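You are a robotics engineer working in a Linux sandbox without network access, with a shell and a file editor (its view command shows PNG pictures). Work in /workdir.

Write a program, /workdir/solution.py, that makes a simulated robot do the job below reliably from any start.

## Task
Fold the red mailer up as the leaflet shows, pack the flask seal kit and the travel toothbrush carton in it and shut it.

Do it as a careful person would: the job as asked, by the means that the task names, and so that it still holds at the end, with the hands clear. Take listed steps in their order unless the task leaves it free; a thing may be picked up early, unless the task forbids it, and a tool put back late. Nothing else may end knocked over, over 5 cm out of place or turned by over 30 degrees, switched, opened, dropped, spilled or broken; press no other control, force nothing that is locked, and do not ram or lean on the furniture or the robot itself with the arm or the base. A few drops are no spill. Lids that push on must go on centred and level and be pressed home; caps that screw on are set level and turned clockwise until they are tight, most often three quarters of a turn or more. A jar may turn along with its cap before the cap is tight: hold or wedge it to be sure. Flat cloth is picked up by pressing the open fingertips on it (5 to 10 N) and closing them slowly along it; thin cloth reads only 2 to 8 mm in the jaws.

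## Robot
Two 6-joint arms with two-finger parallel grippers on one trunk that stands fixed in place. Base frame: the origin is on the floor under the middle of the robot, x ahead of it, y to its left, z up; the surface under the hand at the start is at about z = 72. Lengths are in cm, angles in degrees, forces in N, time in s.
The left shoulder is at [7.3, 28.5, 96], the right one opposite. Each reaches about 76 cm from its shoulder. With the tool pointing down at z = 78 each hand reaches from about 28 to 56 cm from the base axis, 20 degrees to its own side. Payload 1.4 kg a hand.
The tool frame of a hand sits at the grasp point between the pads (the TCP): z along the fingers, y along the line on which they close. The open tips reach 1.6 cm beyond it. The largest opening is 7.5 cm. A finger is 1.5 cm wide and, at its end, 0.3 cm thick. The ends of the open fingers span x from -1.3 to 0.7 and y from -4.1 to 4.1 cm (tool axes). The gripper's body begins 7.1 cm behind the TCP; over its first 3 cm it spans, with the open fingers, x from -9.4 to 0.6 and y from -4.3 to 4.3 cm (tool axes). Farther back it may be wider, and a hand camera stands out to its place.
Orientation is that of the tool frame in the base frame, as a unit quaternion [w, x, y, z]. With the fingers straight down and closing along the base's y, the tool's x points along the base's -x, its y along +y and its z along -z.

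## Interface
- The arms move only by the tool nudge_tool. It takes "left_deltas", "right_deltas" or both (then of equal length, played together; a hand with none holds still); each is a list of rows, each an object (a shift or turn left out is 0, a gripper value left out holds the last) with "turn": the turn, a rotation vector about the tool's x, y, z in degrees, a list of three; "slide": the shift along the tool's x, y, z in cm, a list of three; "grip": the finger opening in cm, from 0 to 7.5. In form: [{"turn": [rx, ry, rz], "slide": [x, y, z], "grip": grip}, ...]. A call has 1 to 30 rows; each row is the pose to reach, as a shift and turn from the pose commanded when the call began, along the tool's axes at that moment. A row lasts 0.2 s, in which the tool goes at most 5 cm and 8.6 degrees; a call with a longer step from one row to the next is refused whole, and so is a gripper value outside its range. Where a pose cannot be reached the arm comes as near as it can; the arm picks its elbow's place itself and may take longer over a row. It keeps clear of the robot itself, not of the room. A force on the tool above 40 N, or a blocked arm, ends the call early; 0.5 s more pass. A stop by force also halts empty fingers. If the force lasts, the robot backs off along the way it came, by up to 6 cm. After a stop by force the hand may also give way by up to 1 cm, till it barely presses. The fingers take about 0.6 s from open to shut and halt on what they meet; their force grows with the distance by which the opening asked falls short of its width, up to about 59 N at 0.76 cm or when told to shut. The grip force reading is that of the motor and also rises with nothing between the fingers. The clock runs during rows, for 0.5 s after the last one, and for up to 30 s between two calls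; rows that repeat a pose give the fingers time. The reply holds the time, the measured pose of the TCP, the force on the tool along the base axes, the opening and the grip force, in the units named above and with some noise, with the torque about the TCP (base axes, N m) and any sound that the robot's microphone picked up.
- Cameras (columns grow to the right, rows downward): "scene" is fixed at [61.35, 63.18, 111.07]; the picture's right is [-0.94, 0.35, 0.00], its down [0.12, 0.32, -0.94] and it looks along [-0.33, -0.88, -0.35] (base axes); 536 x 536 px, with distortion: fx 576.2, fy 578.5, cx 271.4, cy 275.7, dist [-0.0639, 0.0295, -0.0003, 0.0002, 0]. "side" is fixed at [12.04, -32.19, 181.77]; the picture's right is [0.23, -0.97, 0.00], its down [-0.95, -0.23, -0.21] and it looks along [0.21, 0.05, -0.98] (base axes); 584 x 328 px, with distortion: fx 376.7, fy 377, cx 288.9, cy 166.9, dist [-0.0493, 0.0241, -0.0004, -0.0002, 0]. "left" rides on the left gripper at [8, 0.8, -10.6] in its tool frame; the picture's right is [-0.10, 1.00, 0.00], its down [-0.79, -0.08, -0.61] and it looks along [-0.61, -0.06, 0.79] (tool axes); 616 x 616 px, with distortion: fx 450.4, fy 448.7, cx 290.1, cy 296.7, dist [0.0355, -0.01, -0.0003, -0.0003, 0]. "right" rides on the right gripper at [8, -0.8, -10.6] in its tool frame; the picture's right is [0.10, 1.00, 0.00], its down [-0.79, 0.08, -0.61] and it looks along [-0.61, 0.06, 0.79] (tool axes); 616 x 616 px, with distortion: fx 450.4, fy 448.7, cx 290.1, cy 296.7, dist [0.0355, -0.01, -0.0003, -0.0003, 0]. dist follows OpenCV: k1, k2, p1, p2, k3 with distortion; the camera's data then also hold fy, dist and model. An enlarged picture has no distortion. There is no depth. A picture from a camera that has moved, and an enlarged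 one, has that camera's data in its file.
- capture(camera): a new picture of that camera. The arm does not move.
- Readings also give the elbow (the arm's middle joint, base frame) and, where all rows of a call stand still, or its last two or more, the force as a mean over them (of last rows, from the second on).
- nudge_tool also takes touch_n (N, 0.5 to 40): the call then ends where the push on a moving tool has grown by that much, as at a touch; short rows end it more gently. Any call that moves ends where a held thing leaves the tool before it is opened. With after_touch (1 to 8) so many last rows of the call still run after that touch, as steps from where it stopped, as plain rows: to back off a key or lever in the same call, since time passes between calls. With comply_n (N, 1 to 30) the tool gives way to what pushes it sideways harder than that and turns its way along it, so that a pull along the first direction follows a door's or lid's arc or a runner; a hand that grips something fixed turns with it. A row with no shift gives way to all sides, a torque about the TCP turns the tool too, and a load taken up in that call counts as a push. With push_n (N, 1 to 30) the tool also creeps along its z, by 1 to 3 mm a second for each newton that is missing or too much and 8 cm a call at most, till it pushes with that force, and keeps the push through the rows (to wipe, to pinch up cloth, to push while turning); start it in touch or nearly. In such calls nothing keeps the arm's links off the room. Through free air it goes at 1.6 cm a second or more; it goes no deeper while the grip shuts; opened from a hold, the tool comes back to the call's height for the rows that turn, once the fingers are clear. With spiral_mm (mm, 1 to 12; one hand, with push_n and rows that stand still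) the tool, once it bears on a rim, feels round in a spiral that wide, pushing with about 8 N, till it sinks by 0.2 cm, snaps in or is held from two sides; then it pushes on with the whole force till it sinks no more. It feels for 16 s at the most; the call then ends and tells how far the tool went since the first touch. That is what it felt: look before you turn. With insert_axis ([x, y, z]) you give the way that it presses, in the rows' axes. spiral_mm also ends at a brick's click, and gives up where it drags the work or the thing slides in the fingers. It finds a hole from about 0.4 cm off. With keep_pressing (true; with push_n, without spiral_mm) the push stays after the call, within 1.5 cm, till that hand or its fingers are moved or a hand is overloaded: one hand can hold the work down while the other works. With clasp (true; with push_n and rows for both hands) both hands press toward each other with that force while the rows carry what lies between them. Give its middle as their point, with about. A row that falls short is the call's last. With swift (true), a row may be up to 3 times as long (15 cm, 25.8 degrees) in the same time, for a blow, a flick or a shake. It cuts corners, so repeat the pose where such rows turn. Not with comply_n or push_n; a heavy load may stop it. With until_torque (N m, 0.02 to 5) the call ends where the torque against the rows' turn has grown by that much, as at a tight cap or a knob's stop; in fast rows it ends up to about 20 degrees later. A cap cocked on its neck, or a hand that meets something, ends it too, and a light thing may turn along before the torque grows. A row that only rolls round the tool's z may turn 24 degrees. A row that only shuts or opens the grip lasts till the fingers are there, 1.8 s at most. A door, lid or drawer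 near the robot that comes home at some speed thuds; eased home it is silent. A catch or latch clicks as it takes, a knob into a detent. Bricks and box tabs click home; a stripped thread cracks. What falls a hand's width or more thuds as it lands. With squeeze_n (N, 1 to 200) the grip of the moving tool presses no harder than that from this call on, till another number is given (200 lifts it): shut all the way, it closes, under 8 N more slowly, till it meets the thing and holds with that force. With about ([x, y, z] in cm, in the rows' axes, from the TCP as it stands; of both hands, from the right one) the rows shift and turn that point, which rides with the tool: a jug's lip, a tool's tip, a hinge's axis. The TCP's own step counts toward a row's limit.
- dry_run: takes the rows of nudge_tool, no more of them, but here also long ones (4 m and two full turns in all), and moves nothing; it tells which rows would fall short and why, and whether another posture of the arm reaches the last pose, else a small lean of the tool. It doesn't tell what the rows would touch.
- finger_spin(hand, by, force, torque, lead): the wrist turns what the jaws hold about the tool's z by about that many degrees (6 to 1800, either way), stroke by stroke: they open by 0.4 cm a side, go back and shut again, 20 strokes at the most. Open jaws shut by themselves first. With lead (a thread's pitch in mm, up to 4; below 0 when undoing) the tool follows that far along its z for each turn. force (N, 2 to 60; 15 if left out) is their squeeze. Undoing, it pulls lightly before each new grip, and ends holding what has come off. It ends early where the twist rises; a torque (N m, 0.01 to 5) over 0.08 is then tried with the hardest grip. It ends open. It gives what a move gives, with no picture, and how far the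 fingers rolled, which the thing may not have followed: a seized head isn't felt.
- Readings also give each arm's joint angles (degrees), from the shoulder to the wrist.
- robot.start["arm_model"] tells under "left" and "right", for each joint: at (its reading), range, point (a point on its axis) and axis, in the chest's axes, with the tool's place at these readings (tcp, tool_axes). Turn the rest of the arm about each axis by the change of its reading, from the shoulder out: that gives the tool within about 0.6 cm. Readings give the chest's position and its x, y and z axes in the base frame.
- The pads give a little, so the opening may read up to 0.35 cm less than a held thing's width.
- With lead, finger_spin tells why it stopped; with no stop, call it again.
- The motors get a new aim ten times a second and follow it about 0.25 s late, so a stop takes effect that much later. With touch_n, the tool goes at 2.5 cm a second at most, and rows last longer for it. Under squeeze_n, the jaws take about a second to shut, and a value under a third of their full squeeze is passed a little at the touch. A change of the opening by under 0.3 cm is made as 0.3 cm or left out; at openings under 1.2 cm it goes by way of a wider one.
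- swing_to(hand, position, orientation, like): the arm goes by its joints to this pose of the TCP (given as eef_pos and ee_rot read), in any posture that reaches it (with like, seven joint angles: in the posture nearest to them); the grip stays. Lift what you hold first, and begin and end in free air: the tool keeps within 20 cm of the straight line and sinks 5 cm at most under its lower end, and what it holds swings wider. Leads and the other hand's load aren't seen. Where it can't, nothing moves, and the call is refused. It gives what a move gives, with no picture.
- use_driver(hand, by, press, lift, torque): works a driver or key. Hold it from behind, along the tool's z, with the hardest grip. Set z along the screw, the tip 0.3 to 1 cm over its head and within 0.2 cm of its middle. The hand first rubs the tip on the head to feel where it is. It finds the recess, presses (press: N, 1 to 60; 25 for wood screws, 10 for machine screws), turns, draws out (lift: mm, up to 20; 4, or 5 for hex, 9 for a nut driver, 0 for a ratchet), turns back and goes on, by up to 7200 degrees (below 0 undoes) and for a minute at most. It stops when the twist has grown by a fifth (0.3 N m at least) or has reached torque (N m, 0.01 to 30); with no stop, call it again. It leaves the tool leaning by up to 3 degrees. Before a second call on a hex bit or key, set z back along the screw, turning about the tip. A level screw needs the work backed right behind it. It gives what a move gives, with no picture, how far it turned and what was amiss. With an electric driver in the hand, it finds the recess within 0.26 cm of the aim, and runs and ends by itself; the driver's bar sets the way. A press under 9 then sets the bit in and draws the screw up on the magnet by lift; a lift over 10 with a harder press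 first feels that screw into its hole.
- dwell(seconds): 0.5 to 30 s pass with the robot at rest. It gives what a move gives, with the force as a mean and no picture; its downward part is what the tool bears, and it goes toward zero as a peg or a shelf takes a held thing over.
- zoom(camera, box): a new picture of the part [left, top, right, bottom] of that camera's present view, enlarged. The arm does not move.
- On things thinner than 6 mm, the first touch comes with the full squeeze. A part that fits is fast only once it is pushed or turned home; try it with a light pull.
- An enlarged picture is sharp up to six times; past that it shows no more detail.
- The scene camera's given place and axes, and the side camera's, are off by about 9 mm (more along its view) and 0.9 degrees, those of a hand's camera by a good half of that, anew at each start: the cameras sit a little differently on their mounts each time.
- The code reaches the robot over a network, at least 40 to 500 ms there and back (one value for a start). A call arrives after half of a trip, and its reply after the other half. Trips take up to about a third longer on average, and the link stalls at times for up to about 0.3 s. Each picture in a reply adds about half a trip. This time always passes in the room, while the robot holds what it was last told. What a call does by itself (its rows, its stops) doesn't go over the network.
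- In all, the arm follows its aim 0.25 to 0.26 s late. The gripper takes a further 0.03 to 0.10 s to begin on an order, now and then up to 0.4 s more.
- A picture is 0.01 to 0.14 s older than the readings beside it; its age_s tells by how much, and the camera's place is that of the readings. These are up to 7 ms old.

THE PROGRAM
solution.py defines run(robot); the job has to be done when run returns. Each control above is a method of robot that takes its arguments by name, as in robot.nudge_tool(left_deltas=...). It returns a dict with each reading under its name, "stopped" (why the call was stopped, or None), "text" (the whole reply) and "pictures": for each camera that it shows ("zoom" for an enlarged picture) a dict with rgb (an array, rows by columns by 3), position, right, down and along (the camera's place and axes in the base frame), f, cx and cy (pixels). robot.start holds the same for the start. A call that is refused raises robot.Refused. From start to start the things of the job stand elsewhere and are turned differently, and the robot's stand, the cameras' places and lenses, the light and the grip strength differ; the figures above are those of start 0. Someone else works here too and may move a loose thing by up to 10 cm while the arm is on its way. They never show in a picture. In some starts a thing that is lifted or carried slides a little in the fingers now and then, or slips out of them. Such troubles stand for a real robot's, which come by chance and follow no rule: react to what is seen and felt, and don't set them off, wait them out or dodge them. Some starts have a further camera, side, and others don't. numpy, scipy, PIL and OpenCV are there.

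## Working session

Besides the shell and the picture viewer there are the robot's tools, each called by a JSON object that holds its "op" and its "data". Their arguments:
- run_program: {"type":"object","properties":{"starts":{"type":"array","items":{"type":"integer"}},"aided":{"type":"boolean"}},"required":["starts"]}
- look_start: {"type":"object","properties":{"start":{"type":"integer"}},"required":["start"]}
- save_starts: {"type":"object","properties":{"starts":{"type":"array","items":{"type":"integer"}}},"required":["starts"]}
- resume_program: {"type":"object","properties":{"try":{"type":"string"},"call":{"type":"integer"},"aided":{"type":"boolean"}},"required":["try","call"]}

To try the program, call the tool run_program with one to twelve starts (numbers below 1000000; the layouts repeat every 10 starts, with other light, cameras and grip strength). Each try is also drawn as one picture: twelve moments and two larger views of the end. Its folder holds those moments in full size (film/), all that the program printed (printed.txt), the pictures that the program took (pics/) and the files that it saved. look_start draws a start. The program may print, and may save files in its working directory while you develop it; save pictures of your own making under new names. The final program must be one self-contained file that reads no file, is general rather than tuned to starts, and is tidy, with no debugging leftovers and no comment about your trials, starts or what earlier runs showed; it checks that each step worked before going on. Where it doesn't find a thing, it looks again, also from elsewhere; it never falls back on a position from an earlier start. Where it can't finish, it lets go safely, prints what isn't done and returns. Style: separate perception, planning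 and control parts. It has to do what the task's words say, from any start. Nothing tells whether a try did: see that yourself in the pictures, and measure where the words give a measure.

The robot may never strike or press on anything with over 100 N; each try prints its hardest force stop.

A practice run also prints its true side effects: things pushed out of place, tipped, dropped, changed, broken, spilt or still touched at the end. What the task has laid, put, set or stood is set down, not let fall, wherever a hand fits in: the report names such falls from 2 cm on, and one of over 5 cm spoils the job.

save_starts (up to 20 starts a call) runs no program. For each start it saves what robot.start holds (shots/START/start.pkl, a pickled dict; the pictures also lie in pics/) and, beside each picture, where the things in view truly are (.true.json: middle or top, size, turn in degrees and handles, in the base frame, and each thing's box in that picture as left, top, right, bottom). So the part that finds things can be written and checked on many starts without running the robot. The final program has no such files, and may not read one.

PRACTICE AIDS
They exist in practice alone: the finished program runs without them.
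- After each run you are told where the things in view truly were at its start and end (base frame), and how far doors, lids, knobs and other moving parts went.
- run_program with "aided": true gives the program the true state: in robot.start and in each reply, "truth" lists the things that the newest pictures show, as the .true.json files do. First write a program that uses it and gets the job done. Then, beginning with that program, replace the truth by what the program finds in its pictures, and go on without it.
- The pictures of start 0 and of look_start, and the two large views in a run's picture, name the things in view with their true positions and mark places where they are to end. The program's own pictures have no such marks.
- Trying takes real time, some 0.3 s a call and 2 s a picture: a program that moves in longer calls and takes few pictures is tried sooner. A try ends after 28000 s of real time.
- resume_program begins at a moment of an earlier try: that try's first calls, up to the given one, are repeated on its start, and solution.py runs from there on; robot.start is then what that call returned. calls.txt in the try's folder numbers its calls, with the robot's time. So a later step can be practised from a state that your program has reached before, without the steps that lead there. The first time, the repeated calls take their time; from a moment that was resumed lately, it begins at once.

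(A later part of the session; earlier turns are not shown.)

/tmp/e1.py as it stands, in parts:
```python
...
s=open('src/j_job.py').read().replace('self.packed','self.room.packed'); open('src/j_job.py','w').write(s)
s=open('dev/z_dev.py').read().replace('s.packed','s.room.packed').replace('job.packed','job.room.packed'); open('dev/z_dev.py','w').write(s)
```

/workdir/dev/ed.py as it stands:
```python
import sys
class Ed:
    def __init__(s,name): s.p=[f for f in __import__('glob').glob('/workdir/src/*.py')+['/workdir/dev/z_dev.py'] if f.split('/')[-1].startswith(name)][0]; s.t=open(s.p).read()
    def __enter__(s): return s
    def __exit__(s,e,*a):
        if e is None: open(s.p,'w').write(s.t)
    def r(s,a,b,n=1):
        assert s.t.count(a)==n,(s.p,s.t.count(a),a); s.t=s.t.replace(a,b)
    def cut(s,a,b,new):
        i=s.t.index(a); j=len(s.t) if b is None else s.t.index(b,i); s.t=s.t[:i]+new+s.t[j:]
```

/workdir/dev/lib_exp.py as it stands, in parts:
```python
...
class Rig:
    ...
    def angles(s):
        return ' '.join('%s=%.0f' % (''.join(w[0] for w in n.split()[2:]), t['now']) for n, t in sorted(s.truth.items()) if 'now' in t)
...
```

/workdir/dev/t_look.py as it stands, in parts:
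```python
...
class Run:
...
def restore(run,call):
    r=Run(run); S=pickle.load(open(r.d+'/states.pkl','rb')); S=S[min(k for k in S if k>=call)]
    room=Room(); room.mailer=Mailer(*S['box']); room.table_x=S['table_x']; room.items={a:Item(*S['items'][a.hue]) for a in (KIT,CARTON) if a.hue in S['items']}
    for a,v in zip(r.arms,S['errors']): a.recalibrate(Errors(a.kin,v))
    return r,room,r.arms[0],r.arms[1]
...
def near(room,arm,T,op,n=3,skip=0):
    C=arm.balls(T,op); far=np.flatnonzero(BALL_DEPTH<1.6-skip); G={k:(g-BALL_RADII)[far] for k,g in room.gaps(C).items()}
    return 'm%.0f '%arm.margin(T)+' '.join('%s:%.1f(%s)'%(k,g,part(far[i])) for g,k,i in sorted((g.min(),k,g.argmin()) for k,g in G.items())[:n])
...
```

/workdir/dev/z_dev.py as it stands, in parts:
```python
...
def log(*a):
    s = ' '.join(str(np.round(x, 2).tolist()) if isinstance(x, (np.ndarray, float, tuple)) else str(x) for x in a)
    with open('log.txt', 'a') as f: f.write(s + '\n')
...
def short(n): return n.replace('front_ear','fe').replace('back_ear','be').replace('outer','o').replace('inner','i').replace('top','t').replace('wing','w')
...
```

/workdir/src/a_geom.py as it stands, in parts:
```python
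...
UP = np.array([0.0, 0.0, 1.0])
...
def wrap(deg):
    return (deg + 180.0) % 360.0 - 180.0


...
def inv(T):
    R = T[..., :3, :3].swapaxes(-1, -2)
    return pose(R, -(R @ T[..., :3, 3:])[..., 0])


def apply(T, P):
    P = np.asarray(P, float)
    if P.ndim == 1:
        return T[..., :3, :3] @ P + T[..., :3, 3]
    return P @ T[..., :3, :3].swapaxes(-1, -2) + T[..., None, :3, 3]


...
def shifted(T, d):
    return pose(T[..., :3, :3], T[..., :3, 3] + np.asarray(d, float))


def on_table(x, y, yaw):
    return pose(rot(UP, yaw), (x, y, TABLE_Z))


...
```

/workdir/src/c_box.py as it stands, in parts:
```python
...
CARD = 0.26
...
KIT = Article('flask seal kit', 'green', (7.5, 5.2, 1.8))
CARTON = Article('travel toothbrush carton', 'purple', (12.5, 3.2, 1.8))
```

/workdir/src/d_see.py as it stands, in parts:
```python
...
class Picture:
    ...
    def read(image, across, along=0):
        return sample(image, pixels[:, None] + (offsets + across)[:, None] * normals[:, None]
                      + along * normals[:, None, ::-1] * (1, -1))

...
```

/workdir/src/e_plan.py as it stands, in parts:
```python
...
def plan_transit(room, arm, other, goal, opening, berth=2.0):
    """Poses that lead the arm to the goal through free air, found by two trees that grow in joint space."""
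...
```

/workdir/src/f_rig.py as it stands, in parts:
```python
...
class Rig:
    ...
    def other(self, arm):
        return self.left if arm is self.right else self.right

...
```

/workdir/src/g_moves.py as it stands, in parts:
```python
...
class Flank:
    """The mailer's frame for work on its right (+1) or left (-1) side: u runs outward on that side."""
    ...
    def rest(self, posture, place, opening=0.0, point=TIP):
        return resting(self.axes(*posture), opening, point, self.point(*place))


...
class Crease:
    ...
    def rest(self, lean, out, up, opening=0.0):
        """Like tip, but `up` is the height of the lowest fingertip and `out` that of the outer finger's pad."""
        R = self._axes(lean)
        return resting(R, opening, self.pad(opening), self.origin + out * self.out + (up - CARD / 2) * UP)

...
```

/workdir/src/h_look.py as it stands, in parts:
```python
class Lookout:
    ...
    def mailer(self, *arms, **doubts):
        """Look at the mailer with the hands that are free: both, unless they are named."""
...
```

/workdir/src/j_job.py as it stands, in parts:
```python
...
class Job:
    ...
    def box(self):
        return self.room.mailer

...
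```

```bash
cd /workdir; dev/mk "LAST=9"
```

```text
(no output)
```

{"op": "run_program", "data": {"starts": [0,1,3,8,9], "aided": true}}

```text
start 0: the program ran to its end; ended at 512 s after 204 calls; force stops 0; side effects: none; picture: runs/081_start0/film.png
truly, at the start (base frame, cm): red mailer middle [34.9, -13.3, 72.1], turned -64.0 degrees; flask seal kit middle [46.3, 14.6, 72.9], turned 47.0 degrees; red mailer inside top [35.3, -13.2, 72.3], turned -64.0 degrees; travel toothbrush carton middle [29.6, -39.0, 72.9], turned 44.0 degrees; red mailer left wall top middle [27.6, 1.4, 72.1], turned to -0.0 degrees (shut 90.0, open 0.0); red mailer left inner wall middle [26.1, 4.5, 72.1], turned to -0.0 degrees (shut 90.0, open 0.0); red mailer left outer wall middle [29.2, -1.7, 72.1], turned to -0.0 degrees (shut 90.0, open 0.0); red mailer right front ear middle [32.8, -27.5, 72.1], turned to -0.0 degrees (shut 90.0, open 0.0); red mailer left back ear middle [37.0, 0.8, 72.1], turned to 0.0 degrees (shut 90.0, open 0.0); red mailer left front ear middle [22.4, -6.4, 72.1], turned to -0.0 degrees (shut 90.0, open 0.0); red mailer right outer wall middle [40.7, -25.0, 72.1], turned to -0.0 degrees (shut 90.0, open 0.0); red mailer right wall top middle [42.2, -28.1, 72.1], turned to -0.0 degrees (shut 90.0, open 0.0); red mailer right inner wall middle [43.7, -31.2, 72.1], turned to -0.0 degrees (shut 90.0, open 0.0); red mailer front wall middle [27.5, -17.0, 72.1], turned to 0.0 degrees (shut 90.0, open 0.0); red mailer left lid wing middle [44.8, 3.8, 72.1], turned to 0.0 degrees (shut 90.0, open 0.0); red mailer right back ear middle [47.4, -20.3, 72.1], turned to 0.0 degrees (shut 90.0, open 0.0)
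truly, at the end (base frame, cm): red mailer middle [43.5, 8.4, 72.1], turned 179.0 degrees; flask seal kit middle [42.7, 41.4, 72.9], turned -1.0 degrees; red mailer inside top [43.5, 8.0, 72.3], turned 179.0 degrees; travel toothbrush carton middle [42.0, -45.3, 72.9], turned 0.0 degrees; red mailer tuck flap middle [43.4, 2.1, 91.2], turned to 1.2 degrees (shut 90.0, open 0.0); red mailer lid middle [43.4, 2.6, 83.4], turned to -0.5 degrees (shut 90.0, open 0.0); red mailer right lid wing middle [32.4, 2.7, 83.4], turned to 0.1 degrees (shut 90.0, open 0.0); red mailer left lid wing middle [54.4, 2.4, 83.4], turned to 0.1 degrees (shut 90.0, open 0.0); red mailer right front ear middle [31.9, 16.5, 73.2], turned to 0.1 degrees (shut 90.0, open 0.0); red mailer back wall middle [43.4, 3.0, 75.3], turned to 86.9 degrees (shut 90.0, open 0.0); red mailer right back ear middle [31.7, 2.7, 75.1], turned to -13.5 degrees (shut 90.0, open 0.0); red mailer front wall middle [43.6, 16.5, 73.2], turned to 19.6 degrees (shut 90.0, open 0.0); red mailer right outer wall middle [30.5, 8.6, 72.2], turned to 0.0 degrees (shut 90.0, open 0.0); red mailer right wall top middle [27.0, 8.6, 72.2], turned to 0.1 degrees (shut 90.0, open 0.0); red mailer right inner wall middle [23.6, 8.7, 72.2], turned to 0.0 degrees (shut 90.0, open 0.0); red mailer left back ear middle [55.1, 2.3, 75.1], turned to -13.5 degrees (shut 90.0, open 0.0)
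truly, parts that move: red mailer left wall top turns from 90 (shut) to 0 (open) degrees: -0 at the start, -0 to 0.1 on the way, 0.1 at the end; red mailer left inner wall turns from 90 (shut) to 0 (open) degrees: -0 at the start, -0 to -0 on the way, 0 at the end; red mailer left outer wall turns from 90 (shut) to 0 (open) degrees: -0 at the start, -0 to 2.1 on the way, 0 at the end; red mailer right front ear turns from 90 (shut) to 0 (open) degrees: -0 at the start, -0 to 0.1 on the way, 0.1 at the end; red mailer left back ear turns from 90 (shut) to 0 (open) degrees: 0 at the start, -28.2 to 0.6 on the way, -13.5 at the end; red mailer left front ear turns from 90 (shut) to 0 (open) degrees: -0 at the start, -0 to -0 on the way, 0 at the end; red mailer right outer wall turns from 90 (shut) to 0 (open) degrees: -0 at the start, -0 to 2.1 on the way, 0 at the end; red mailer right wall top turns from 90 (shut) to 0 (open) degrees: -0 at the start, -0 to 0.1 on the way, 0.1 at the end

start 1: the program ran to its end; ended at 433 s after 162 calls; force stops 0; side effects: none; picture: runs/081_start1/film.png
truly, at the start (base frame, cm): red mailer middle [44.7, -8.7, 72.1], turned -168.0 degrees; flask seal kit middle [47.6, 17.2, 72.9], turned -114.0 degrees; red mailer inside top [44.8, -9.1, 72.3], turned -168.0 degrees; travel toothbrush carton middle [41.7, -53.1, 72.9], turned -21.0 degrees; red mailer right back ear middle [34.9, -19.2, 72.1], turned to 0.0 degrees (shut 90.0, open 0.0); red mailer right lid wing middle [37.4, -27.1, 72.1], turned to 0.0 degrees (shut 90.0, open 0.0); red mailer right front ear middle [31.5, -3.3, 72.1], turned to -0.0 degrees (shut 90.0, open 0.0); red mailer right wall top middle [28.6, -12.2, 72.1], turned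 to -0.0 degrees (shut 90.0, open 0.0); red mailer right inner wall middle [25.3, -12.9, 72.1], turned to -0.0 degrees (shut 90.0, open 0.0); red mailer right outer wall middle [32.0, -11.5, 72.1], turned to -0.0 degrees (shut 90.0, open 0.0); red mailer front wall middle [42.9, -0.7, 72.1], turned to 0.0 degrees (shut 90.0, open 0.0); red mailer lid middle [48.2, -24.8, 72.1], turned to -0.0 degrees (shut 90.0, open 0.0); red mailer back wall middle [46.4, -16.9, 72.1], turned to -0.0 degrees (shut 90.0, open 0.0); red mailer tuck flap middle [49.8, -32.4, 72.1], turned to -0.0 degrees (shut 90.0, open 0.0); red mailer left front ear middle [54.4, 1.7, 72.1], turned to -0.0 degrees (shut 90.0, open 0.0); red mailer left lid wing middle [58.9, -22.5, 72.1], turned to 0.0 degrees (shut 90.0, open 0.0)
truly, at the end (base frame, cm): red mailer middle [44.0, 8.2, 72.1], turned 179.0 degrees; flask seal kit middle [42.5, 41.9, 72.9], turned 179.0 degrees; red mailer inside top [44.0, 7.8, 72.3], turned 179.0 degrees; travel toothbrush carton middle [41.7, -53.1, 72.9], turned -21.0 degrees; red mailer tuck flap middle [43.9, 1.9, 91.2], turned to 1.2 degrees (shut 90.0, open 0.0); red mailer lid middle [43.9, 2.4, 83.4], turned to -0.7 degrees (shut 90.0, open 0.0); red mailer right lid wing middle [32.9, 2.6, 83.4], turned to 0.1 degrees (shut 90.0, open 0.0); red mailer left lid wing middle [54.9, 2.2, 83.4], turned to 0.0 degrees (shut 90.0, open 0.0); red mailer right front ear middle [32.3, 16.4, 73.2], turned to 0.0 degrees (shut 90.0, open 0.0); red mailer back wall middle [43.9, 2.9, 75.3], turned to 86.6 degrees (shut 90.0, open 0.0); red mailer right back ear middle [32.2, 2.6, 75.1], turned to -13.3 degrees (shut 90.0, open 0.0); red mailer front wall middle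 [44.1, 16.3, 73.3], turned to 20.9 degrees (shut 90.0, open 0.0); red mailer right outer wall middle [31.0, 8.5, 72.2], turned to 0.0 degrees (shut 90.0, open 0.0); red mailer right wall top middle [27.5, 8.5, 72.2], turned to -0.0 degrees (shut 90.0, open 0.0); red mailer right inner wall middle [24.1, 8.6, 72.2], turned to -0.0 degrees (shut 90.0, open 0.0); red mailer left back ear middle [55.6, 2.2, 75.1], turned to -13.3 degrees (shut 90.0, open 0.0)
truly, parts that move: red mailer right back ear turns from 90 (shut) to 0 (open) degrees: 0 at the start, -27.9 to 0.1 on the way, -13.3 at the end; red mailer right lid wing turns from 90 (shut) to 0 (open) degrees: 0 at the start, 0 to 0.1 on the way, 0.1 at the end; red mailer right front ear turns from 90 (shut) to 0 (open) degrees: -0 at the start, -0 to -0 on the way, 0 at the end; red mailer right wall top turns from 90 (shut) to 0 (open) degrees: -0 at the start, -0 to -0 on the way, -0 at the end; red mailer right inner wall turns from 90 (shut) to 0 (open) degrees: -0 at the start, -0 to -0 on the way, -0 at the end; red mailer right outer wall turns from 90 (shut) to 0 (open) degrees: -0 at the start, -0 to 1.4 on the way, 0 at the end; red mailer front wall turns from 90 (shut) to 0 (open) degrees: 0 at the start, 0 to 51.7 on the way, 20.9 at the end; red mailer lid turns from 90 (shut) to 0 (open) degrees: -0 at the start, -1.3 to 2.5 on the way, -0.7 at the end

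start 3: the program ran to its end; ended at 1597 s after 598 calls; force stops 0; side effects: none; picture: runs/081_start3/film.png
truly, at the start (base frame, cm): red mailer middle [45.6, -2.0, 72.1], turned -33.0 degrees; flask seal kit middle [36.4, 27.3, 72.9], turned 81.0 degrees; red mailer inside top [45.8, -1.6, 72.3], turned -33.0 degrees; travel toothbrush carton middle [45.0, -31.4, 72.9], turned 48.0 degrees; red mailer front wall middle [41.1, -8.9, 72.1], turned to 0.0 degrees (shut 90.0, open 0.0); red mailer left front ear middle [31.3, -2.4, 72.1], turned to -0.0 degrees (shut 90.0, open 0.0); red mailer right front ear middle [51.1, -15.2, 72.1], turned to -0.0 degrees (shut 90.0, open 0.0); red mailer left outer wall middle [34.7, 5.1, 72.1], turned to -0.0 degrees (shut 90.0, open 0.0); red mailer right outer wall middle [56.6, -9.0, 72.1], turned to -0.0 degrees (shut 90.0, open 0.0); red mailer left wall top middle [31.8, 7.0, 72.1], turned to -0.0 degrees (shut 90.0, open 0.0); red mailer right wall top middle [59.5, -10.9, 72.1], turned to -0.0 degrees (shut 90.0, open 0.0); red mailer back wall middle [50.1, 5.0, 72.1], turned to -0.0 degrees (shut 90.0, open 0.0); red mailer left inner wall middle [28.9, 8.8, 72.1], turned to -0.0 degrees (shut 90.0, open 0.0); red mailer right inner wall middle [62.3, -12.7, 72.1], turned to -0.0 degrees (shut 90.0, open 0.0); red mailer left back ear middle [40.2, 11.3, 72.1], turned to 0.0 degrees (shut 90.0, open 0.0); red mailer right back ear middle [59.9, -1.5, 72.1], turned to 0.0 degrees (shut 90.0, open 0.0)
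truly, at the end (base frame, cm): red mailer middle [41.9, -1.4, 72.1], turned -61.0 degrees; flask seal kit middle [42.0, -1.6, 73.2], turned -152.0 degrees; red mailer inside top [42.2, -1.2, 72.3], turned -61.0 degrees; travel toothbrush carton middle [40.2, 0.0, 75.0], turned 118.0 degrees; red mailer left wall top middle [37.3, 6.9, 78.5], turned to 83.5 degrees (shut 90.0, open 0.0); red mailer right front ear middle [43.9, -11.2, 75.2], turned to 89.4 degrees (shut 90.0, open 0.0); red mailer left back ear middle [39.8, 8.3, 75.1], turned to 89.5 degrees (shut 90.0, open 0.0); red mailer left outer wall middle [37.2, 7.2, 75.3], turned to 89.6 degrees (shut 90.0, open 0.0); red mailer right wall top middle [46.5, -9.8, 78.5], turned to 83.6 degrees (shut 90.0, open 0.0); red mailer left inner wall middle [37.5, 6.6, 75.5], turned to 95.8 degrees (shut 90.0, open 0.0); red mailer left lid wing middle [37.8, 6.3, 75.9], turned to 89.1 degrees (shut 90.0, open 0.0); red mailer left front ear middle [34.8, 5.5, 75.2], turned to 89.4 degrees (shut 90.0, open 0.0); red mailer right outer wall middle [46.6, -10.1, 75.3], turned to 89.6 degrees (shut 90.0, open 0.0); red mailer right inner wall middle [46.3, -9.4, 75.5], turned to 95.7 degrees (shut 90.0, open 0.0); red mailer right lid wing middle [46.2, -9.0, 75.9], turned to 89.1 degrees (shut 90.0, open 0.0); red mailer front wall middle [37.3, -3.9, 75.3], turned to 89.3 degrees (shut 90.0, open 0.0)
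truly, parts that move: red mailer front wall turns from 90 (shut) to 0 (open) degrees: 0 at the start, 0 to 142.2 on the way, 89.3 at the end; red mailer left front ear turns from 90 (shut) to 0 (open) degrees: -0 at the start, -15.8 to 150.9 on the way, 89.4 at the end; red mailer right front ear turns from 90 (shut) to 0 (open) degrees: -0 at the start, -15.8 to 139.7 on the way, 89.4 at the end; red mailer left outer wall turns from 90 (shut) to 0 (open) degrees: -0 at the start, -0 to 90.4 on the way, 89.6 at the end; red mailer right outer wall turns from 90 (shut) to 0 (open) degrees: -0 at the start, -0 to 90.4 on the way, 89.6 at the end; red mailer left wall top turns from 90 (shut) to 0 (open) degrees: -0 at the start, -0 to 91.8 on the way, 83.5 at the end; red mailer right wall top turns from 90 (shut) to 0 (open) degrees: -0 at the start, -0 to 84.1 on the way, 83.6 at the end; red mailer back wall turns from 90 (shut) to 0 (open) degrees: -0 at the start, -0 to 145.7 on the way, 91.1 at the end

start 8: the program ran to its end; ended at 492 s after 179 calls; force stops 0; side effects: none; picture: runs/081_start8/film.png
truly, at the start (base frame, cm): red mailer middle [35.9, 4.6, 72.1], turned -110.0 degrees; flask seal kit middle [39.0, 37.0, 72.9], turned 34.0 degrees; red mailer inside top [36.3, 4.4, 72.3], turned -110.0 degrees; travel toothbrush carton middle [41.1, -35.6, 72.9], turned 34.0 degrees; red mailer right front ear middle [24.2, -3.7, 72.1], turned to -0.0 degrees (shut 90.0, open 0.0); red mailer right outer wall middle [31.5, -7.7, 72.1], turned to -0.0 degrees (shut 90.0, open 0.0); red mailer right wall top middle [30.3, -10.9, 72.1], turned to -0.0 degrees (shut 90.0, open 0.0); red mailer right inner wall middle [29.1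, -14.1, 72.1], turned to -0.0 degrees (shut 90.0, open 0.0); red mailer left front ear middle [32.3, 18.4, 72.1], turned to -0.0 degrees (shut 90.0, open 0.0); red mailer front wall middle [28.1, 7.4, 72.1], turned to 0.0 degrees (shut 90.0, open 0.0); red mailer right back ear middle [39.6, -9.3, 72.1], turned to 0.0 degrees (shut 90.0, open 0.0); red mailer left outer wall middle [40.4, 16.8, 72.1], turned to -0.0 degrees (shut 90.0, open 0.0); red mailer left wall top middle [41.6, 20.0, 72.1], turned to -0.0 degrees (shut 90.0, open 0.0); red mailer left inner wall middle [42.7, 23.2, 72.1], turned to -0.0 degrees (shut 90.0, open 0.0); red mailer back wall middle [43.7, 1.7, 72.1], turned to -0.0 degrees (shut 90.0, open 0.0); red mailer left back ear middle [47.6, 12.8, 72.1], turned to 0.0 degrees (shut 90.0, open 0.0)
truly, at the end (base frame, cm): red mailer middle [43.3, 9.0, 72.1], turned -179.0 degrees; flask seal kit middle [42.4, 42.0, 72.9], turned 0.0 degrees; red mailer inside top [43.3, 8.6, 72.3], turned -179.0 degrees; travel toothbrush carton middle [42.3, -41.9, 72.9], turned 0.0 degrees; red mailer tuck flap middle [43.4, 2.6, 91.2], turned to 1.2 degrees (shut 90.0, open 0.0); red mailer lid middle [43.4, 3.1, 83.4], turned to -0.6 degrees (shut 90.0, open 0.0); red mailer right lid wing middle [32.4, 2.9, 83.4], turned to 0.1 degrees (shut 90.0, open 0.0); red mailer left lid wing middle [54.4, 3.2, 83.4], turned to 0.1 degrees (shut 90.0, open 0.0); red mailer back wall middle [43.4, 3.6, 75.3], turned to 86.5 degrees (shut 90.0, open 0.0); red mailer right front ear middle [31.5, 16.8, 73.2], turned to 0.0 degrees (shut 90.0, open 0.0); red mailer right back ear middle [31.7, 2.9, 75.1], turned to -13.5 degrees (shut 90.0, open 0.0); red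 mailer front wall middle [43.2, 17.0, 73.2], turned to 20.1 degrees (shut 90.0, open 0.0); red mailer right outer wall middle [30.3, 8.8, 72.2], turned to 0.0 degrees (shut 90.0, open 0.0); red mailer right wall top middle [26.8, 8.7, 72.2], turned to 0.0 degrees (shut 90.0, open 0.0); red mailer right inner wall middle [23.4, 8.7, 72.2], turned to -0.0 degrees (shut 90.0, open 0.0); red mailer left back ear middle [55.1, 3.3, 75.1], turned to -13.5 degrees (shut 90.0, open 0.0)
truly, parts that move: red mailer right front ear turns from 90 (shut) to 0 (open) degrees: -0 at the start, -0 to -0 on the way, 0 at the end; red mailer right outer wall turns from 90 (shut) to 0 (open) degrees: -0 at the start, -0 to 1.9 on the way, 0 at the end; red mailer right wall top turns from 90 (shut) to 0 (open) degrees: -0 at the start, -0 to -0 on the way, 0 at the end; red mailer right inner wall turns from 90 (shut) to 0 (open) degrees: -0 at the start, -0 to -0 on the way, -0 at the end; red mailer left front ear turns from 90 (shut) to 0 (open) degrees: -0 at the start, -0 to -0 on the way, 0 at the end; red mailer front wall turns from 90 (shut) to 0 (open) degrees: 0 at the start, 0 to 52 on the way, 20.1 at the end; red mailer right back ear turns from 90 (shut) to 0 (open) degrees: 0 at the start, -27.9 to 0.1 on the way, -13.5 at the end; red mailer left outer wall turns from 90 (shut) to 0 (open) degrees: -0 at the start, -0 to 1.8 on the way, 0 at the end

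start 9: the program ran to its end; ended at 1707 s after 597 calls; force stops 0; side effects: none; picture: runs/081_start9/film.png
truly, at the start (base frame, cm): red mailer middle [48.8, 11.6, 72.1], turned -146.0 degrees; flask seal kit middle [43.0, 41.6, 72.9], turned -86.0 degrees; red mailer inside top [49.1, 11.2, 72.3], turned -146.0 degrees; travel toothbrush carton middle [32.1, -31.7, 72.9], turned 136.0 degrees; red mailer front wall middle [44.2, 18.4, 72.1], turned to 0.0 degrees (shut 90.0, open 0.0); red mailer right front ear middle [34.5, 11.6, 72.1], turned to -0.0 degrees (shut 90.0, open 0.0); red mailer left front ear middle [53.9, 24.9, 72.1], turned to -0.0 degrees (shut 90.0, open 0.0); red mailer right outer wall middle [38.1, 4.2, 72.1], turned to -0.0 degrees (shut 90.0, open 0.0); red mailer right wall top middle [35.2, 2.2, 72.1], turned to -0.0 degrees (shut 90.0, open 0.0); red mailer right inner wall middle [32.4, 0.3, 72.1], turned to -0.0 degrees (shut 90.0, open 0.0); red mailer left outer wall middle [59.6, 18.9, 72.1], turned to -0.0 degrees (shut 90.0, open 0.0); red mailer back wall middle [53.5, 4.7, 72.1], turned to -0.0 degrees (shut 90.0, open 0.0); red mailer right back ear middle [43.8, -1.8, 72.1], turned to 0.0 degrees (shut 90.0, open 0.0); red mailer left wall top middle [62.4, 20.9, 72.1], turned to -0.0 degrees (shut 90.0, open 0.0); red mailer right lid wing middle [49.1, -8.2, 72.1], turned to 0.0 degrees (shut 90.0, open 0.0); red mailer left inner wall middle [65.2, 22.8, 72.1], turned to -0.0 degrees (shut 90.0, open 0.0)
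truly, at the end (base frame, cm): red mailer middle [41.7, -1.5, 72.1], turned -60.0 degrees; flask seal kit middle [42.2, -1.7, 73.2], turned -150.0 degrees; travel toothbrush carton middle [41.5, -1.2, 75.0], turned -60.0 degrees; red mailer right front ear middle [43.8, -11.2, 75.2], turned to 89.4 degrees (shut 90.0, open 0.0); red mailer left wall top middle [37.0, 6.7, 78.5], turned to 85.4 degrees (shut 90.0, open 0.0); red mailer right wall top middle [46.4, -9.8, 78.5], turned to 84.5 degrees (shut 90.0, open 0.0); red mailer left back ear middle [39.4, 8.1, 75.1], turned to 89.5 degrees (shut 90.0, open 0.0); red mailer left outer wall middle [36.8, 7.0, 75.3], turned to 89.6 degrees (shut 90.0, open 0.0); red mailer right outer wall middle [46.6, -10.1, 75.3], turned to 89.6 degrees (shut 90.0, open 0.0); red mailer left inner wall middle [37.2, 6.4, 75.4], turned to 94.0 degrees (shut 90.0, open 0.0); red mailer left lid wing middle [37.5, 6.1, 75.9], turned to 89.2 degrees (shut 90.0, open 0.0); red mailer right inner wall middle [46.2, -9.5, 75.5], turned to 94.8 degrees (shut 90.0, open 0.0); red mailer right lid wing middle [46.1, -9.0, 75.9], turned to 89.1 degrees (shut 90.0, open 0.0); red mailer left front ear middle [34.4, 5.3, 75.2], turned to 89.4 degrees (shut 90.0, open 0.0); red mailer front wall middle [37.2, -4.1, 75.3], turned to 89.2 degrees (shut 90.0, open 0.0); red mailer tuck flap middle [37.4, -4.0, 75.2], turned to 88.1 degrees (shut 90.0, open 0.0)
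truly, parts that move: red mailer front wall turns from 90 (shut) to 0 (open) degrees: 0 at the start, 0 to 144.2 on the way, 89.2 at the end; red mailer right front ear turns from 90 (shut) to 0 (open) degrees: -0 at the start, -21.6 to 142.1 on the way, 89.4 at the end; red mailer left front ear turns from 90 (shut) to 0 (open) degrees: -0 at the start, -21.6 to 151.5 on the way, 89.4 at the end; red mailer right outer wall turns from 90 (shut) to 0 (open) degrees: -0 at the start, -0 to 90.4 on the way, 89.6 at the end; red mailer right wall top turns from 90 (shut) to 0 (open) degrees: -0 at the start, -0 to 97 on the way, 84.5 at the end; red mailer right inner wall turns from 90 (shut) to 0 (open) degrees: -0 at the start, -0 to 110.7 on the way, 94.8 at the end; red mailer left outer wall turns from 90 (shut) to 0 (open) degrees: -0 at the start, -0 to 90.4 on the way, 89.6 at the end; red mailer back wall turns from 90 (shut) to 0 (open) degrees: -0 at the start, -0 to 145.6 on the way, 91.2 at the end
```

```bash
cd /workdir; for s in 0 1 8; do dev/lg 81 $s | tail -9; done; dev/lg 81 3 | tail -n +8;  dev/lg 81 9 | tail -n +10
```

```text
TROUBLE no free way for the right arm hold_down:1532 go:1110 plan_transit:944 search:942
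#188  box 43.1 8.9 180 err(-0.0 -0.0 -0)  front=20/20 feR=0/0
== _raise_front [] 1 call 188 t 465.7
TROUBLE no free way for the right arm hold_down:1532 go:1110 plan_transit:944 search:942
#195  box 43.1 9.0 180 err(-0.0 -0.1 -0)  front=20/20 feR=0/0
== _raise_front [] 2 call 195 t 486.2
TROUBLE no free way for the right arm hold_down:1532 go:1110 plan_transit:944 search:942
#202  box 43.0 9.0 180 err(0.0 -0.1 -0)  front=20/20 feR=0/0
FAILED raising the front and back walls no free way for the right arm run:2248 raise_walls:1851 until:2227 until:1685
TROUBLE no free way for the right arm hold_down:1532 go:1110 plan_transit:944 search:942
#146  box 43.3 8.6 179 err(-0.0 -0.1 -0)  front=21/21 feR=-0/0
== _raise_front [] 1 call 146 t 388.8
TROUBLE no free way for the right arm hold_down:1532 go:1110 plan_transit:944 search:942
#153  box 43.3 8.6 179 err(-0.0 -0.1 -0)  front=21/21 feR=-0/0
== _raise_front [] 2 call 153 t 408.6
TROUBLE no free way for the right arm hold_down:1532 go:1110 plan_transit:944 search:942
#160  box 43.3 8.5 179 err(0.0 -0.1 -0)  front=21/21 feR=-0/0
FAILED raising the front and back walls no free way for the right arm run:2248 raise_walls:1851 until:2227 until:1685
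TROUBLE no free way for the right arm hold_down:1532 go:1110 plan_transit:944 search:942
#163  box 43.1 8.9 -179 err(-0.0 0.0 -0)  front=21/20 feR=-0/0
== _raise_front [] 1 call 163 t 443.8
TROUBLE no free way for the right arm hold_down:1532 go:1110 plan_transit:944 search:942
#170  box 43.1 8.9 -179 err(-0.0 0.1 -0)  front=21/20 feR=-0/0
== _raise_front [] 2 call 170 t 465.3
TROUBLE no free way for the right arm hold_down:1532 go:1110 plan_transit:944 search:942
#177  box 43.1 8.9 -179 err(0.0 -0.0 -0)  front=21/20 feR=-0/0
FAILED raising the front and back walls no free way for the right arm run:2248 raise_walls:1851 until:2227 until:1685
== _drag [] 1 call 108 t 277.4
#121  box 43.3 9.4 -178 err(0.0 0.1 -0)  
== _loosen [] 0 call 121 t 317.9
#149  box 43.2 8.9 -177 err(0.0 0.0 -1) tilt6  front=23/23 back=6/6
== _raise_back [] 0 call 149 t 377.0
#156 _raise_back box 43.0 8.7 -177 err(0.1 0.1 -1)  back=7/6
#170  box 43.1 8.5 -178 err(-0.0 0.1 -0)  back=85/86 beR=-13/-12 beL=-12/-12
== _raise_front [] 0 call 170 t 464.7
#178 _raise_front box 43.2 8.7 -177 err(-0.1 -0.1 0)  
#191  box 43.2 8.5 -178 err(-0.0 0.0 -0)  front=84/85 feR=-4/-4 feL=-5/-4
== _turn [Station(place=(41, 0, -90), slack=(1.2, 2.5, 4.0))] 0 call 191 t 548.4
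#206  box 40.9 0.1 -90 err(0.1 -0.0 0)  
== _fold_ear [1, 'back'] 0 call 206 t 586.5
#214 _fold_ear box 40.9 0.3 -90 err(0.0 -0.0 0)  
#226  box 40.9 0.2 -90 err(0.0 0.0 0)  back=65/65 beR=83/83
== _fold_ear [1, 'front'] 0 call 226 t 641.1
#233 _fold_ear box 40.9 0.2 -90 err(-0.1 -0.0 0)  
#244  box 40.9 0.1 -90 err(-0.1 -0.1 0)  front=68/68 feR=83/83
== _fold_ear [-1, 'back'] 0 call 244 t 697.2
#251 _fold_ear box 41.0 -0.1 -90 err(0.1 -0.0 0)  
#263  box 41.0 0.1 -90 err(0.1 -0.0 0)  back=65/65 beL=84/83
== _fold_ear [-1, 'front'] 0 call 263 t 756.0
#270 _fold_ear box 41.0 -0.0 -90 err(0.2 -0.1 0)  
#283  box 41.2 0.1 -91 err(0.1 -0.1 -0)  front=70/70 feL=90/90
== _roll_side [-1] 0 call 283 t 819.0
#302 _roll_side box 40.7 -1.0 -92 err(0.2 0.1 -1)  oL=20/21
stopped stopped in row 3 (left hand): the held thing left the tool; the commanded pose is now the measured one
>> 324 _roll_over heard: click
#331 _roll_side box 40.8 -0.5 -91 err(0.1 0.1 0)  iL=103/99
   !! arms gap 1.49 _press_home
   !! arms gap 1.36 _press_home
   !! arms gap 1.31 _press_home
#344  box 40.9 -0.1 -91 err(0.1 0.0 -1)  front=88/88 back=89/88 oL=90/90 tL=92/85 iL=87/94
== _roll_side [1] 0 call 344 t 980.1
#362 _roll_side box 40.4 0.9 -90 err(0.0 -0.0 0)  tL=92/85 iL=87/94
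stopped stopped in row 3 (right hand): the held thing left the tool; the commanded pose is now the measured one
>> 380 _roll_over heard: click
#387 _roll_side box 40.4 0.6 -90 err(0.1 0.0 0)  tR=75/79 iR=103/100 tL=92/85 iL=87/94
   !! arms gap 1.22 _press_home
   !! arms gap 1.1 _press_home
   !! arms gap 1.02 _press_home
#400  box 40.6 0.4 -91 err(0.0 -0.1 -0)  front=88/89 back=90/89 oR=90/90 tR=92/84 iR=88/96 tL=92/85 iL=87/94
== _put_in ['green', (90, -90)] 0 call 400 t 1123.0
#402 green [42.02, 42.01] err [-0.0, 0.03] 1 [7.5, 5.2, 1.8]
#423  box 40.7 0.3 -91 err(-0.1 -0.0 -0)  tR=92/84 iR=88/96 tL=92/85 iL=87/94
== _put_in ['purple', (0, 180)] 0 call 423 t 1180.1
#425 purple [42.04, -42.29] err [-0.31, -0.37] -0 [12.5, 3.2, 1.8]
   NOT still there 430
#435  box 40.6 0.3 -91 err(-0.0 -0.1 -0)  tR=92/84 iR=88/96 tL=92/85 iL=87/94
== _put_in ['purple', (0, 180)] 1 call 435 t 1202.6
#439 purple [47.15, -35.34] err [-0.04, -0.06] -0 [12.5, 3.2, 1.8]
#461  box 40.6 0.2 -91 err(0.1 0.0 -1)  tR=92/84 iR=88/96 tL=92/85 iL=87/94
== _fold_wing [1] 0 call 461 t 1263.9
#481  box 40.7 0.4 -91 err(-0.0 -0.0 -0)  lid=-2/-1 tR=93/84 iR=88/96 wR=84/84 tL=92/85 iL=87/94
== _fold_wing [-1] 0 call 481 t 1312.3
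#503  box 40.3 0.2 -91 err(0.1 0.0 -1)  lid=-3/-1 tR=93/84 iR=88/96 tL=93/85 iL=87/94 wL=90/90
== _bend_flap [] 0 call 503 t 1371.8
#529  box 40.1 0.2 -92 err(0.0 -0.0 -0)  lid=-11/-11 flap=66/67 tR=93/84 iR=88/96 tL=93/85 iL=87/94
== _turn [Station(place=(40.5, -1, -62), slack=(1.5, 2.5, 5.0))] 0 call 529 t 1439.8
#544  box 40.4 -1.0 -62 err(0.1 0.0 -0)  tR=93/84 iR=88/96 tL=93/85 iL=87/94
== _close [] 0 call 544 t 1475.2
#587  box 41.0 -1.1 -61 err(0.1 0.1 -0)  lid=76/77 flap=102/100 tR=93/84 iR=88/96 tL=92/85 iL=87/94
== _close [] 1 call 587 t 1545.5
#596  box 41.2 -0.9 -61 err(0.0 0.1 -0)  lid=91/92 flap=88/88 tR=92/84 iR=88/96 tL=92/84 iL=87/96
DONE call 598 t 1596.9
== _loosen [] 0 call 123 t 349.3
#152  box 43.2 9.0 176 err(0.2 0.0 -1) tilt10  front=24/24 back=11/10
== _raise_back [] 0 call 152 t 414.4
#161 _raise_back box 43.1 8.6 176 err(0.1 0.0 -1)  back=11/11
#176  box 43.1 8.5 175 err(0.1 -0.0 -0)  back=85/86 beR=-14/-12 beL=-13/-12
== _raise_front [] 0 call 176 t 509.0
#185 _raise_front box 43.2 8.6 176 err(-0.0 -0.2 -1)  
   !! arms gap 1.4 _raise_front
#198  box 43.0 8.5 176 err(0.2 -0.0 0)  front=85/86 feR=-10/-9 feL=-10/-9
== _turn [Station(place=(41, 0, -90), slack=(1.2, 2.5, 4.0))] 0 call 198 t 598.5
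   !! arms gap 0.88 _turn
   !! arms gap 1.49 _turn
   !! arms gap 1.49 _turn
#215  box 40.6 0.4 -90 err(-0.1 -0.0 -0)  
== _fold_ear [1, 'back'] 0 call 215 t 644.0
#221 _fold_ear box 40.5 0.5 -90 err(-0.0 -0.1 -0)  
#234  box 40.6 0.5 -90 err(-0.1 -0.1 -0)  back=65/65 beR=85/85
== _fold_ear [1, 'front'] 0 call 234 t 702.1
#242 _fold_ear box 40.5 0.5 -90 err(-0.1 -0.2 -0)  
#253  box 40.6 0.3 -90 err(-0.1 -0.0 -0)  front=69/69 feR=84/84
== _fold_ear [-1, 'back'] 0 call 253 t 764.1
#260 _fold_ear box 40.6 0.3 -90 err(-0.0 -0.1 -0)  
#271  box 40.6 0.3 -90 err(0.0 -0.2 -0)  back=65/65 beL=83/82
== _fold_ear [-1, 'front'] 0 call 271 t 825.6
#279 _fold_ear box 40.6 0.4 -90 err(-0.0 -0.2 -0)  
#292  box 40.7 0.4 -90 err(0.0 -0.2 -0)  front=70/70 feL=90/90
== _roll_side [-1] 0 call 292 t 894.0
#309 _roll_side box 40.3 -0.7 -91 err(-0.1 -0.1 -0)  oL=20/21
stopped stopped in row 3 (left hand): the held thing left the tool; the commanded pose is now the measured one
>> 325 _roll_over heard: click
#332 _roll_side box 40.2 -0.5 -91 err(-0.0 -0.2 -0)  tL=75/82 iL=103/97
   !! arms gap 1.47 _press_home
   !! arms gap 1.03 _press_home
   !! arms gap 0.96 _press_home
#344  box 40.3 0.3 -90 err(-0.0 -0.1 -0)  front=88/89 back=89/88 oL=90/90 tL=92/86 iL=87/94
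== _roll_side [1] 0 call 344 t 1053.0
#361 _roll_side box 39.8 1.1 -89 err(-0.0 -0.1 -1)  tL=92/86 iL=87/94
stopped stopped in row 3 (right hand): the held thing left the tool; the commanded pose is now the measured one
>> 379 _roll_over heard: click
#386 _roll_side box 39.9 0.6 -90 err(0.0 -0.1 -0)  tR=75/81 iR=103/98 tL=92/86 iL=87/94
   !! arms gap 1.44 _press_home
   !! arms gap 1.36 _press_home
#399  box 39.8 0.5 -90 err(-0.1 -0.2 -0)  front=88/89 back=90/89 oR=90/90 tR=92/85 iR=87/95 tL=92/86 iL=87/94
== _turn [Station(place=(41, 0, -90), slack=(1.2, 2.5, 4.0))] 0 call 399 t 1206.9
#414  box 40.8 0.2 -90 err(0.0 -0.2 -0)  tR=92/84 iR=87/95 beL=86/89 tL=92/85 iL=87/94
== _put_in ['green', (90, -90)] 0 call 414 t 1240.8
#416 green [36.19, 42.23] err [0.24, 0.1] -0 [7.5, 5.2, 1.8]
#438  box 40.9 0.3 -90 err(-0.2 -0.1 -0)  tR=92/84 iR=87/95 beL=86/89 tL=92/85 iL=87/94
== _put_in ['purple', (0, 180)] 0 call 438 t 1302.0
#440 purple [41.5, -42.14] err [-0.62, -0.11] -0 [12.5, 3.2, 1.8]
#461  box 40.9 0.2 -90 err(0.0 -0.1 -0)  tR=92/84 iR=87/95 beL=86/89 tL=92/85 iL=87/94
== _fold_wing [1] 0 call 461 t 1357.7
#482  box 40.9 0.3 -90 err(-0.0 -0.1 -0)  lid=-2/-1 tR=92/84 iR=87/95 wR=87/87 tL=93/85 iL=87/94
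== _fold_wing [-1] 0 call 482 t 1417.1
#503  box 40.9 0.2 -90 err(0.0 -0.0 -1)  lid=-2/-2 tR=92/84 iR=87/95 tL=93/85 iL=87/94 wL=90/89
== _bend_flap [] 0 call 503 t 1480.4
#529  box 40.8 0.3 -90 err(-0.1 -0.1 -1)  lid=-9/-10 flap=64/65 tR=93/84 iR=87/95 tL=93/85 iL=87/94
== _turn [Station(place=(40.5, -1, -62), slack=(1.5, 2.5, 5.0))] 0 call 529 t 1555.1
#545  box 40.3 -0.9 -62 err(-0.0 -0.0 -0)  tR=93/84 beL=86/89 tL=93/85 iL=87/94
== _close [] 0 call 545 t 1599.8
stopped stopped in row 3 (left hand): the held thing left the tool; the commanded pose is now the measured one
#595  box 40.3 -1.2 -60 err(-0.1 -0.0 -1)  lid=88/92 flap=88/88 tR=92/84 iR=87/95 beL=86/90 tL=93/85 iL=87/94
DONE call 597 t 1706.7
```

```bash
cd /workdir; cat > dev/items.py <<'E'
exec(open('/workdir/dev/t_look.py').read())
for n in sys.argv[1:]:
    r=Run(n); last=None
    for l in r.looks:
        seen={}
        for p in l['pictures']: seen.update(p['truth'])
        t=seen.get('red mailer')
        if not t: continue
        B=on_table(*t['centre'][:2],t['yaw']); s=''
        for a in (KIT,CARTON):
            i=seen.get(a.name)
            if i:
                c=apply(inv(B),i['centre'])
                if abs(c[0])<12 and abs(c[1])<8: s+=' %s (%.1f %.1f %.1f) %d%s'%(a.hue,*c,wrap(2*(i['yaw']-t['yaw']))/2,' tilt%d'%i['tilt'] if i.get('tilt') else '')
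        if s: print(n,l['pictures'][-1]['n'],s)
E
python3 dev/items.py 81.3 81.9
cat > /tmp/t1.py <<'E'
exec(open('/workdir/dev/t_look.py').read())
for run,call in (('81.0',188),('81.1',146),('81.8',163),('81.3',170),('81.9',176)):
    r,room,L,R=restore(run,call)
    fl=Flank(room.mailer,1); T=fl.rest((30,-8,0),(5.5,2.6,CARD))
    print(run,{k:round(v) for k,v in room.mailer.angles.items() if abs(v)>2},near(room,R,shifted(T,2.5*UP),0),'|',near(room,R,shifted(T,2.5*UP),7.5),'|',near(room,R,T,0,3,1))
E
python3 /tmp/t1.py
```

```text
81.3 423  green (-0.0 0.1 1.2) -90
81.3 435  green (-0.0 0.1 1.2) -90
81.3 461  green (-0.0 0.1 1.2) 89 purple (0.2 -0.7 3.0) -1
81.3 481  green (-0.0 0.1 1.2) -90 purple (0.2 -0.7 3.0) 0
81.3 503  green (0.1 0.2 1.2) 89 purple (-2.3 -0.6 3.0) 4
81.3 529  green (0.2 0.2 1.2) 89 purple (-2.2 -0.6 3.0) 5
81.3 544  green (0.2 0.2 1.2) 89 purple (-2.4 -0.5 3.0) 5 tilt17
81.3 587  green (0.4 0.0 1.2) 89 purple (-2.6 -0.7 3.0) 1 tilt17
81.3 596  green (0.2 -0.0 1.2) 89 purple (-2.0 -0.8 3.0) -1
81.9 438  green (0.3 0.0 1.2) -90
81.9 461  green (0.3 0.1 1.2) -90 purple (-0.3 -0.5 3.0) 0
81.9 482  green (0.4 0.0 1.2) -90 purple (-0.3 -0.5 3.0) 1
81.9 503  green (0.4 0.1 1.2) -90 purple (-0.3 -0.5 3.0) 0
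81.9 529  green (0.4 0.0 1.2) 89 purple (-0.3 -0.5 3.0) 0
81.9 545  green (0.4 0.1 1.2) -90 purple (-0.2 -0.4 3.0) 1
81.9 595  green (0.4 0.3 1.2) -90 purple (-0.4 -0.0 3.0) 0
81.0 {'front': 20, 'back': 86, 'back_earR': -15, 'back_earL': -14} m50 wingR:0.2(palm) lid:0.4(palm) flap:0.7(palm) | m50 lid:-1.1(f7) wingR:-0.6(f7) back:0.2(f3) | m50 wingR:0.1(palm) lid:0.2(palm) base:0.9(f1)
81.1 {'front': 21, 'back': 86, 'back_earR': -15, 'back_earL': -13} m47 wingR:0.3(palm) lid:0.4(palm) flap:0.8(palm) | m47 lid:-1.2(f7) wingR:-0.7(f7) back:0.2(f3) | m47 wingR:0.1(palm) lid:0.2(palm) base:0.9(f1)
81.8 {'front': 21, 'back': 86, 'back_earR': -14, 'back_earL': -14} m49 wingR:0.3(palm) lid:0.5(palm) flap:0.8(palm) | m49 lid:-1.2(f7) wingR:-0.7(f7) back:0.2(f3) | m50 wingR:0.1(palm) lid:0.3(palm) base:0.9(f1)
81.3 {'front': 17, 'back': 85, 'back_earR': -13, 'back_earL': -12} m49 wingR:0.5(palm) lid:0.6(palm) flap:1.1(palm) | m49 lid:-1.4(f7) wingR:-0.8(f7) back:0.1(f3) | m49 wingR:0.3(palm) lid:0.4(palm) base:0.9(f1)
81.9 {'front': 22, 'back': 85, 'back_earR': -14, 'back_earL': -13} m46 wingR:0.4(palm) lid:0.6(palm) flap:0.9(palm) | m46 lid:-1.3(f7) wingR:-0.8(f7) back:0.1(f3) | m46 wingR:0.2(palm) lid:0.4(palm) base:0.9(f1)
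```

View /workdir/runs/081_start3/film.png

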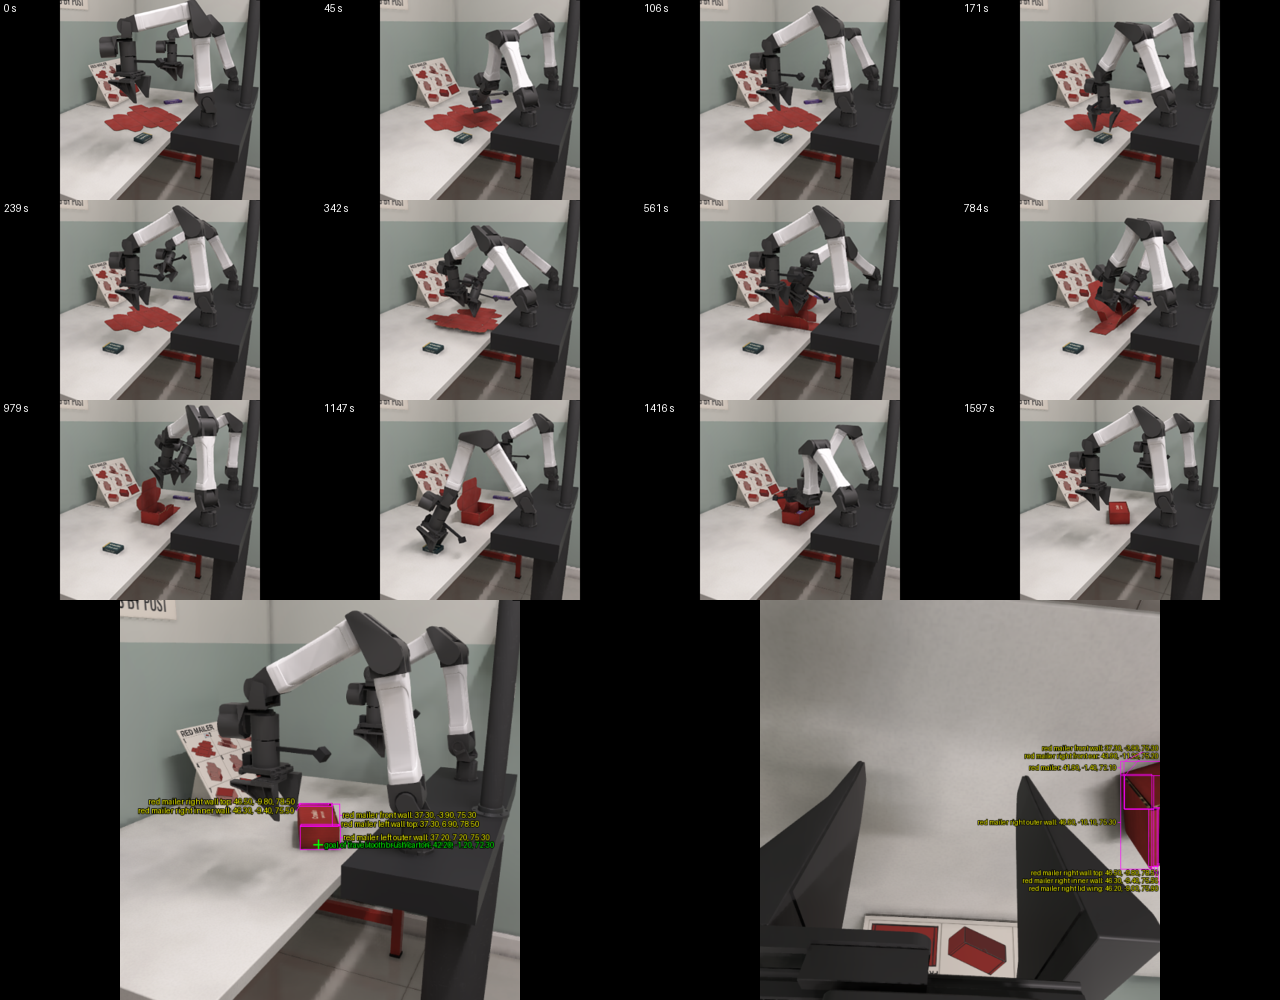

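```bash
cd /workdir; python3 - <<'E'
exec(open('dev/ed.py').read())
with Ed('f') as e:
    e.r("""        way = plan_transit(self.room, arm, self.other(arm), goal, arm.opening)
        grips = [grip] * len(way)
""","""        shutting = grip is not None and grip < arm.opening - 0.3
        way = [arm.aim] * shutting + plan_transit(self.room, arm, self.other(arm), goal, grip if shutting else arm.opening)
        grips = [grip] * len(way)
""")
with Ed('z') as e:
    e.r("""for k, a in sorted(new.items())))
def true_state""","""for k, a in sorted(new.items())), packed_state(seen))
def packed_state(seen):
    t = seen.get('red mailer'); s = ''
    for a in (KIT, CARTON):
        i = seen.get(a.name)
        if i and t:
            c = apply(inv(on_table(*t['centre'][:2], t['yaw'])), i['centre'])
            if abs(c[0]) < 12 and abs(c[1]) < 8: s += ' %s(%.1f %.1f %.1f %d%s)' % (a.hue[0], *c, wrap(2 * (i['yaw'] - t['yaw'])) / 2, ' tilt%d' % i['tilt'] if i.get('tilt') else '')
    return s
def true_state""")
    e.r("""(short(k), box.angles[k], ang[k]) for k in show))""","""(short(k), box.angles[k], ang[k]) for k in show if k in doubts or k[:3] not in ('top', 'inn') or abs(box.angles[k] - ang[k]) > 11), packed_state(seen))""")
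    e.r("log('==', name, [getattr(a, 'hue', a) for a in","log('==', name, [getattr(a, 'hue', getattr(a, 'place', a)) for a in")
    e.r("if g < 1.5: log(","if g < 0.9: log(")
E
ls runs/081_start3/pics | head -5; dev/mk "RESUME=('081_start3',481,6); LAST=9; VERBOSE=('_fold_wing',); SPY='right'; ACTIONS=1"
```

```text
000_left.json
000_left.png
000_right.json
000_right.png
000_scene.json
```

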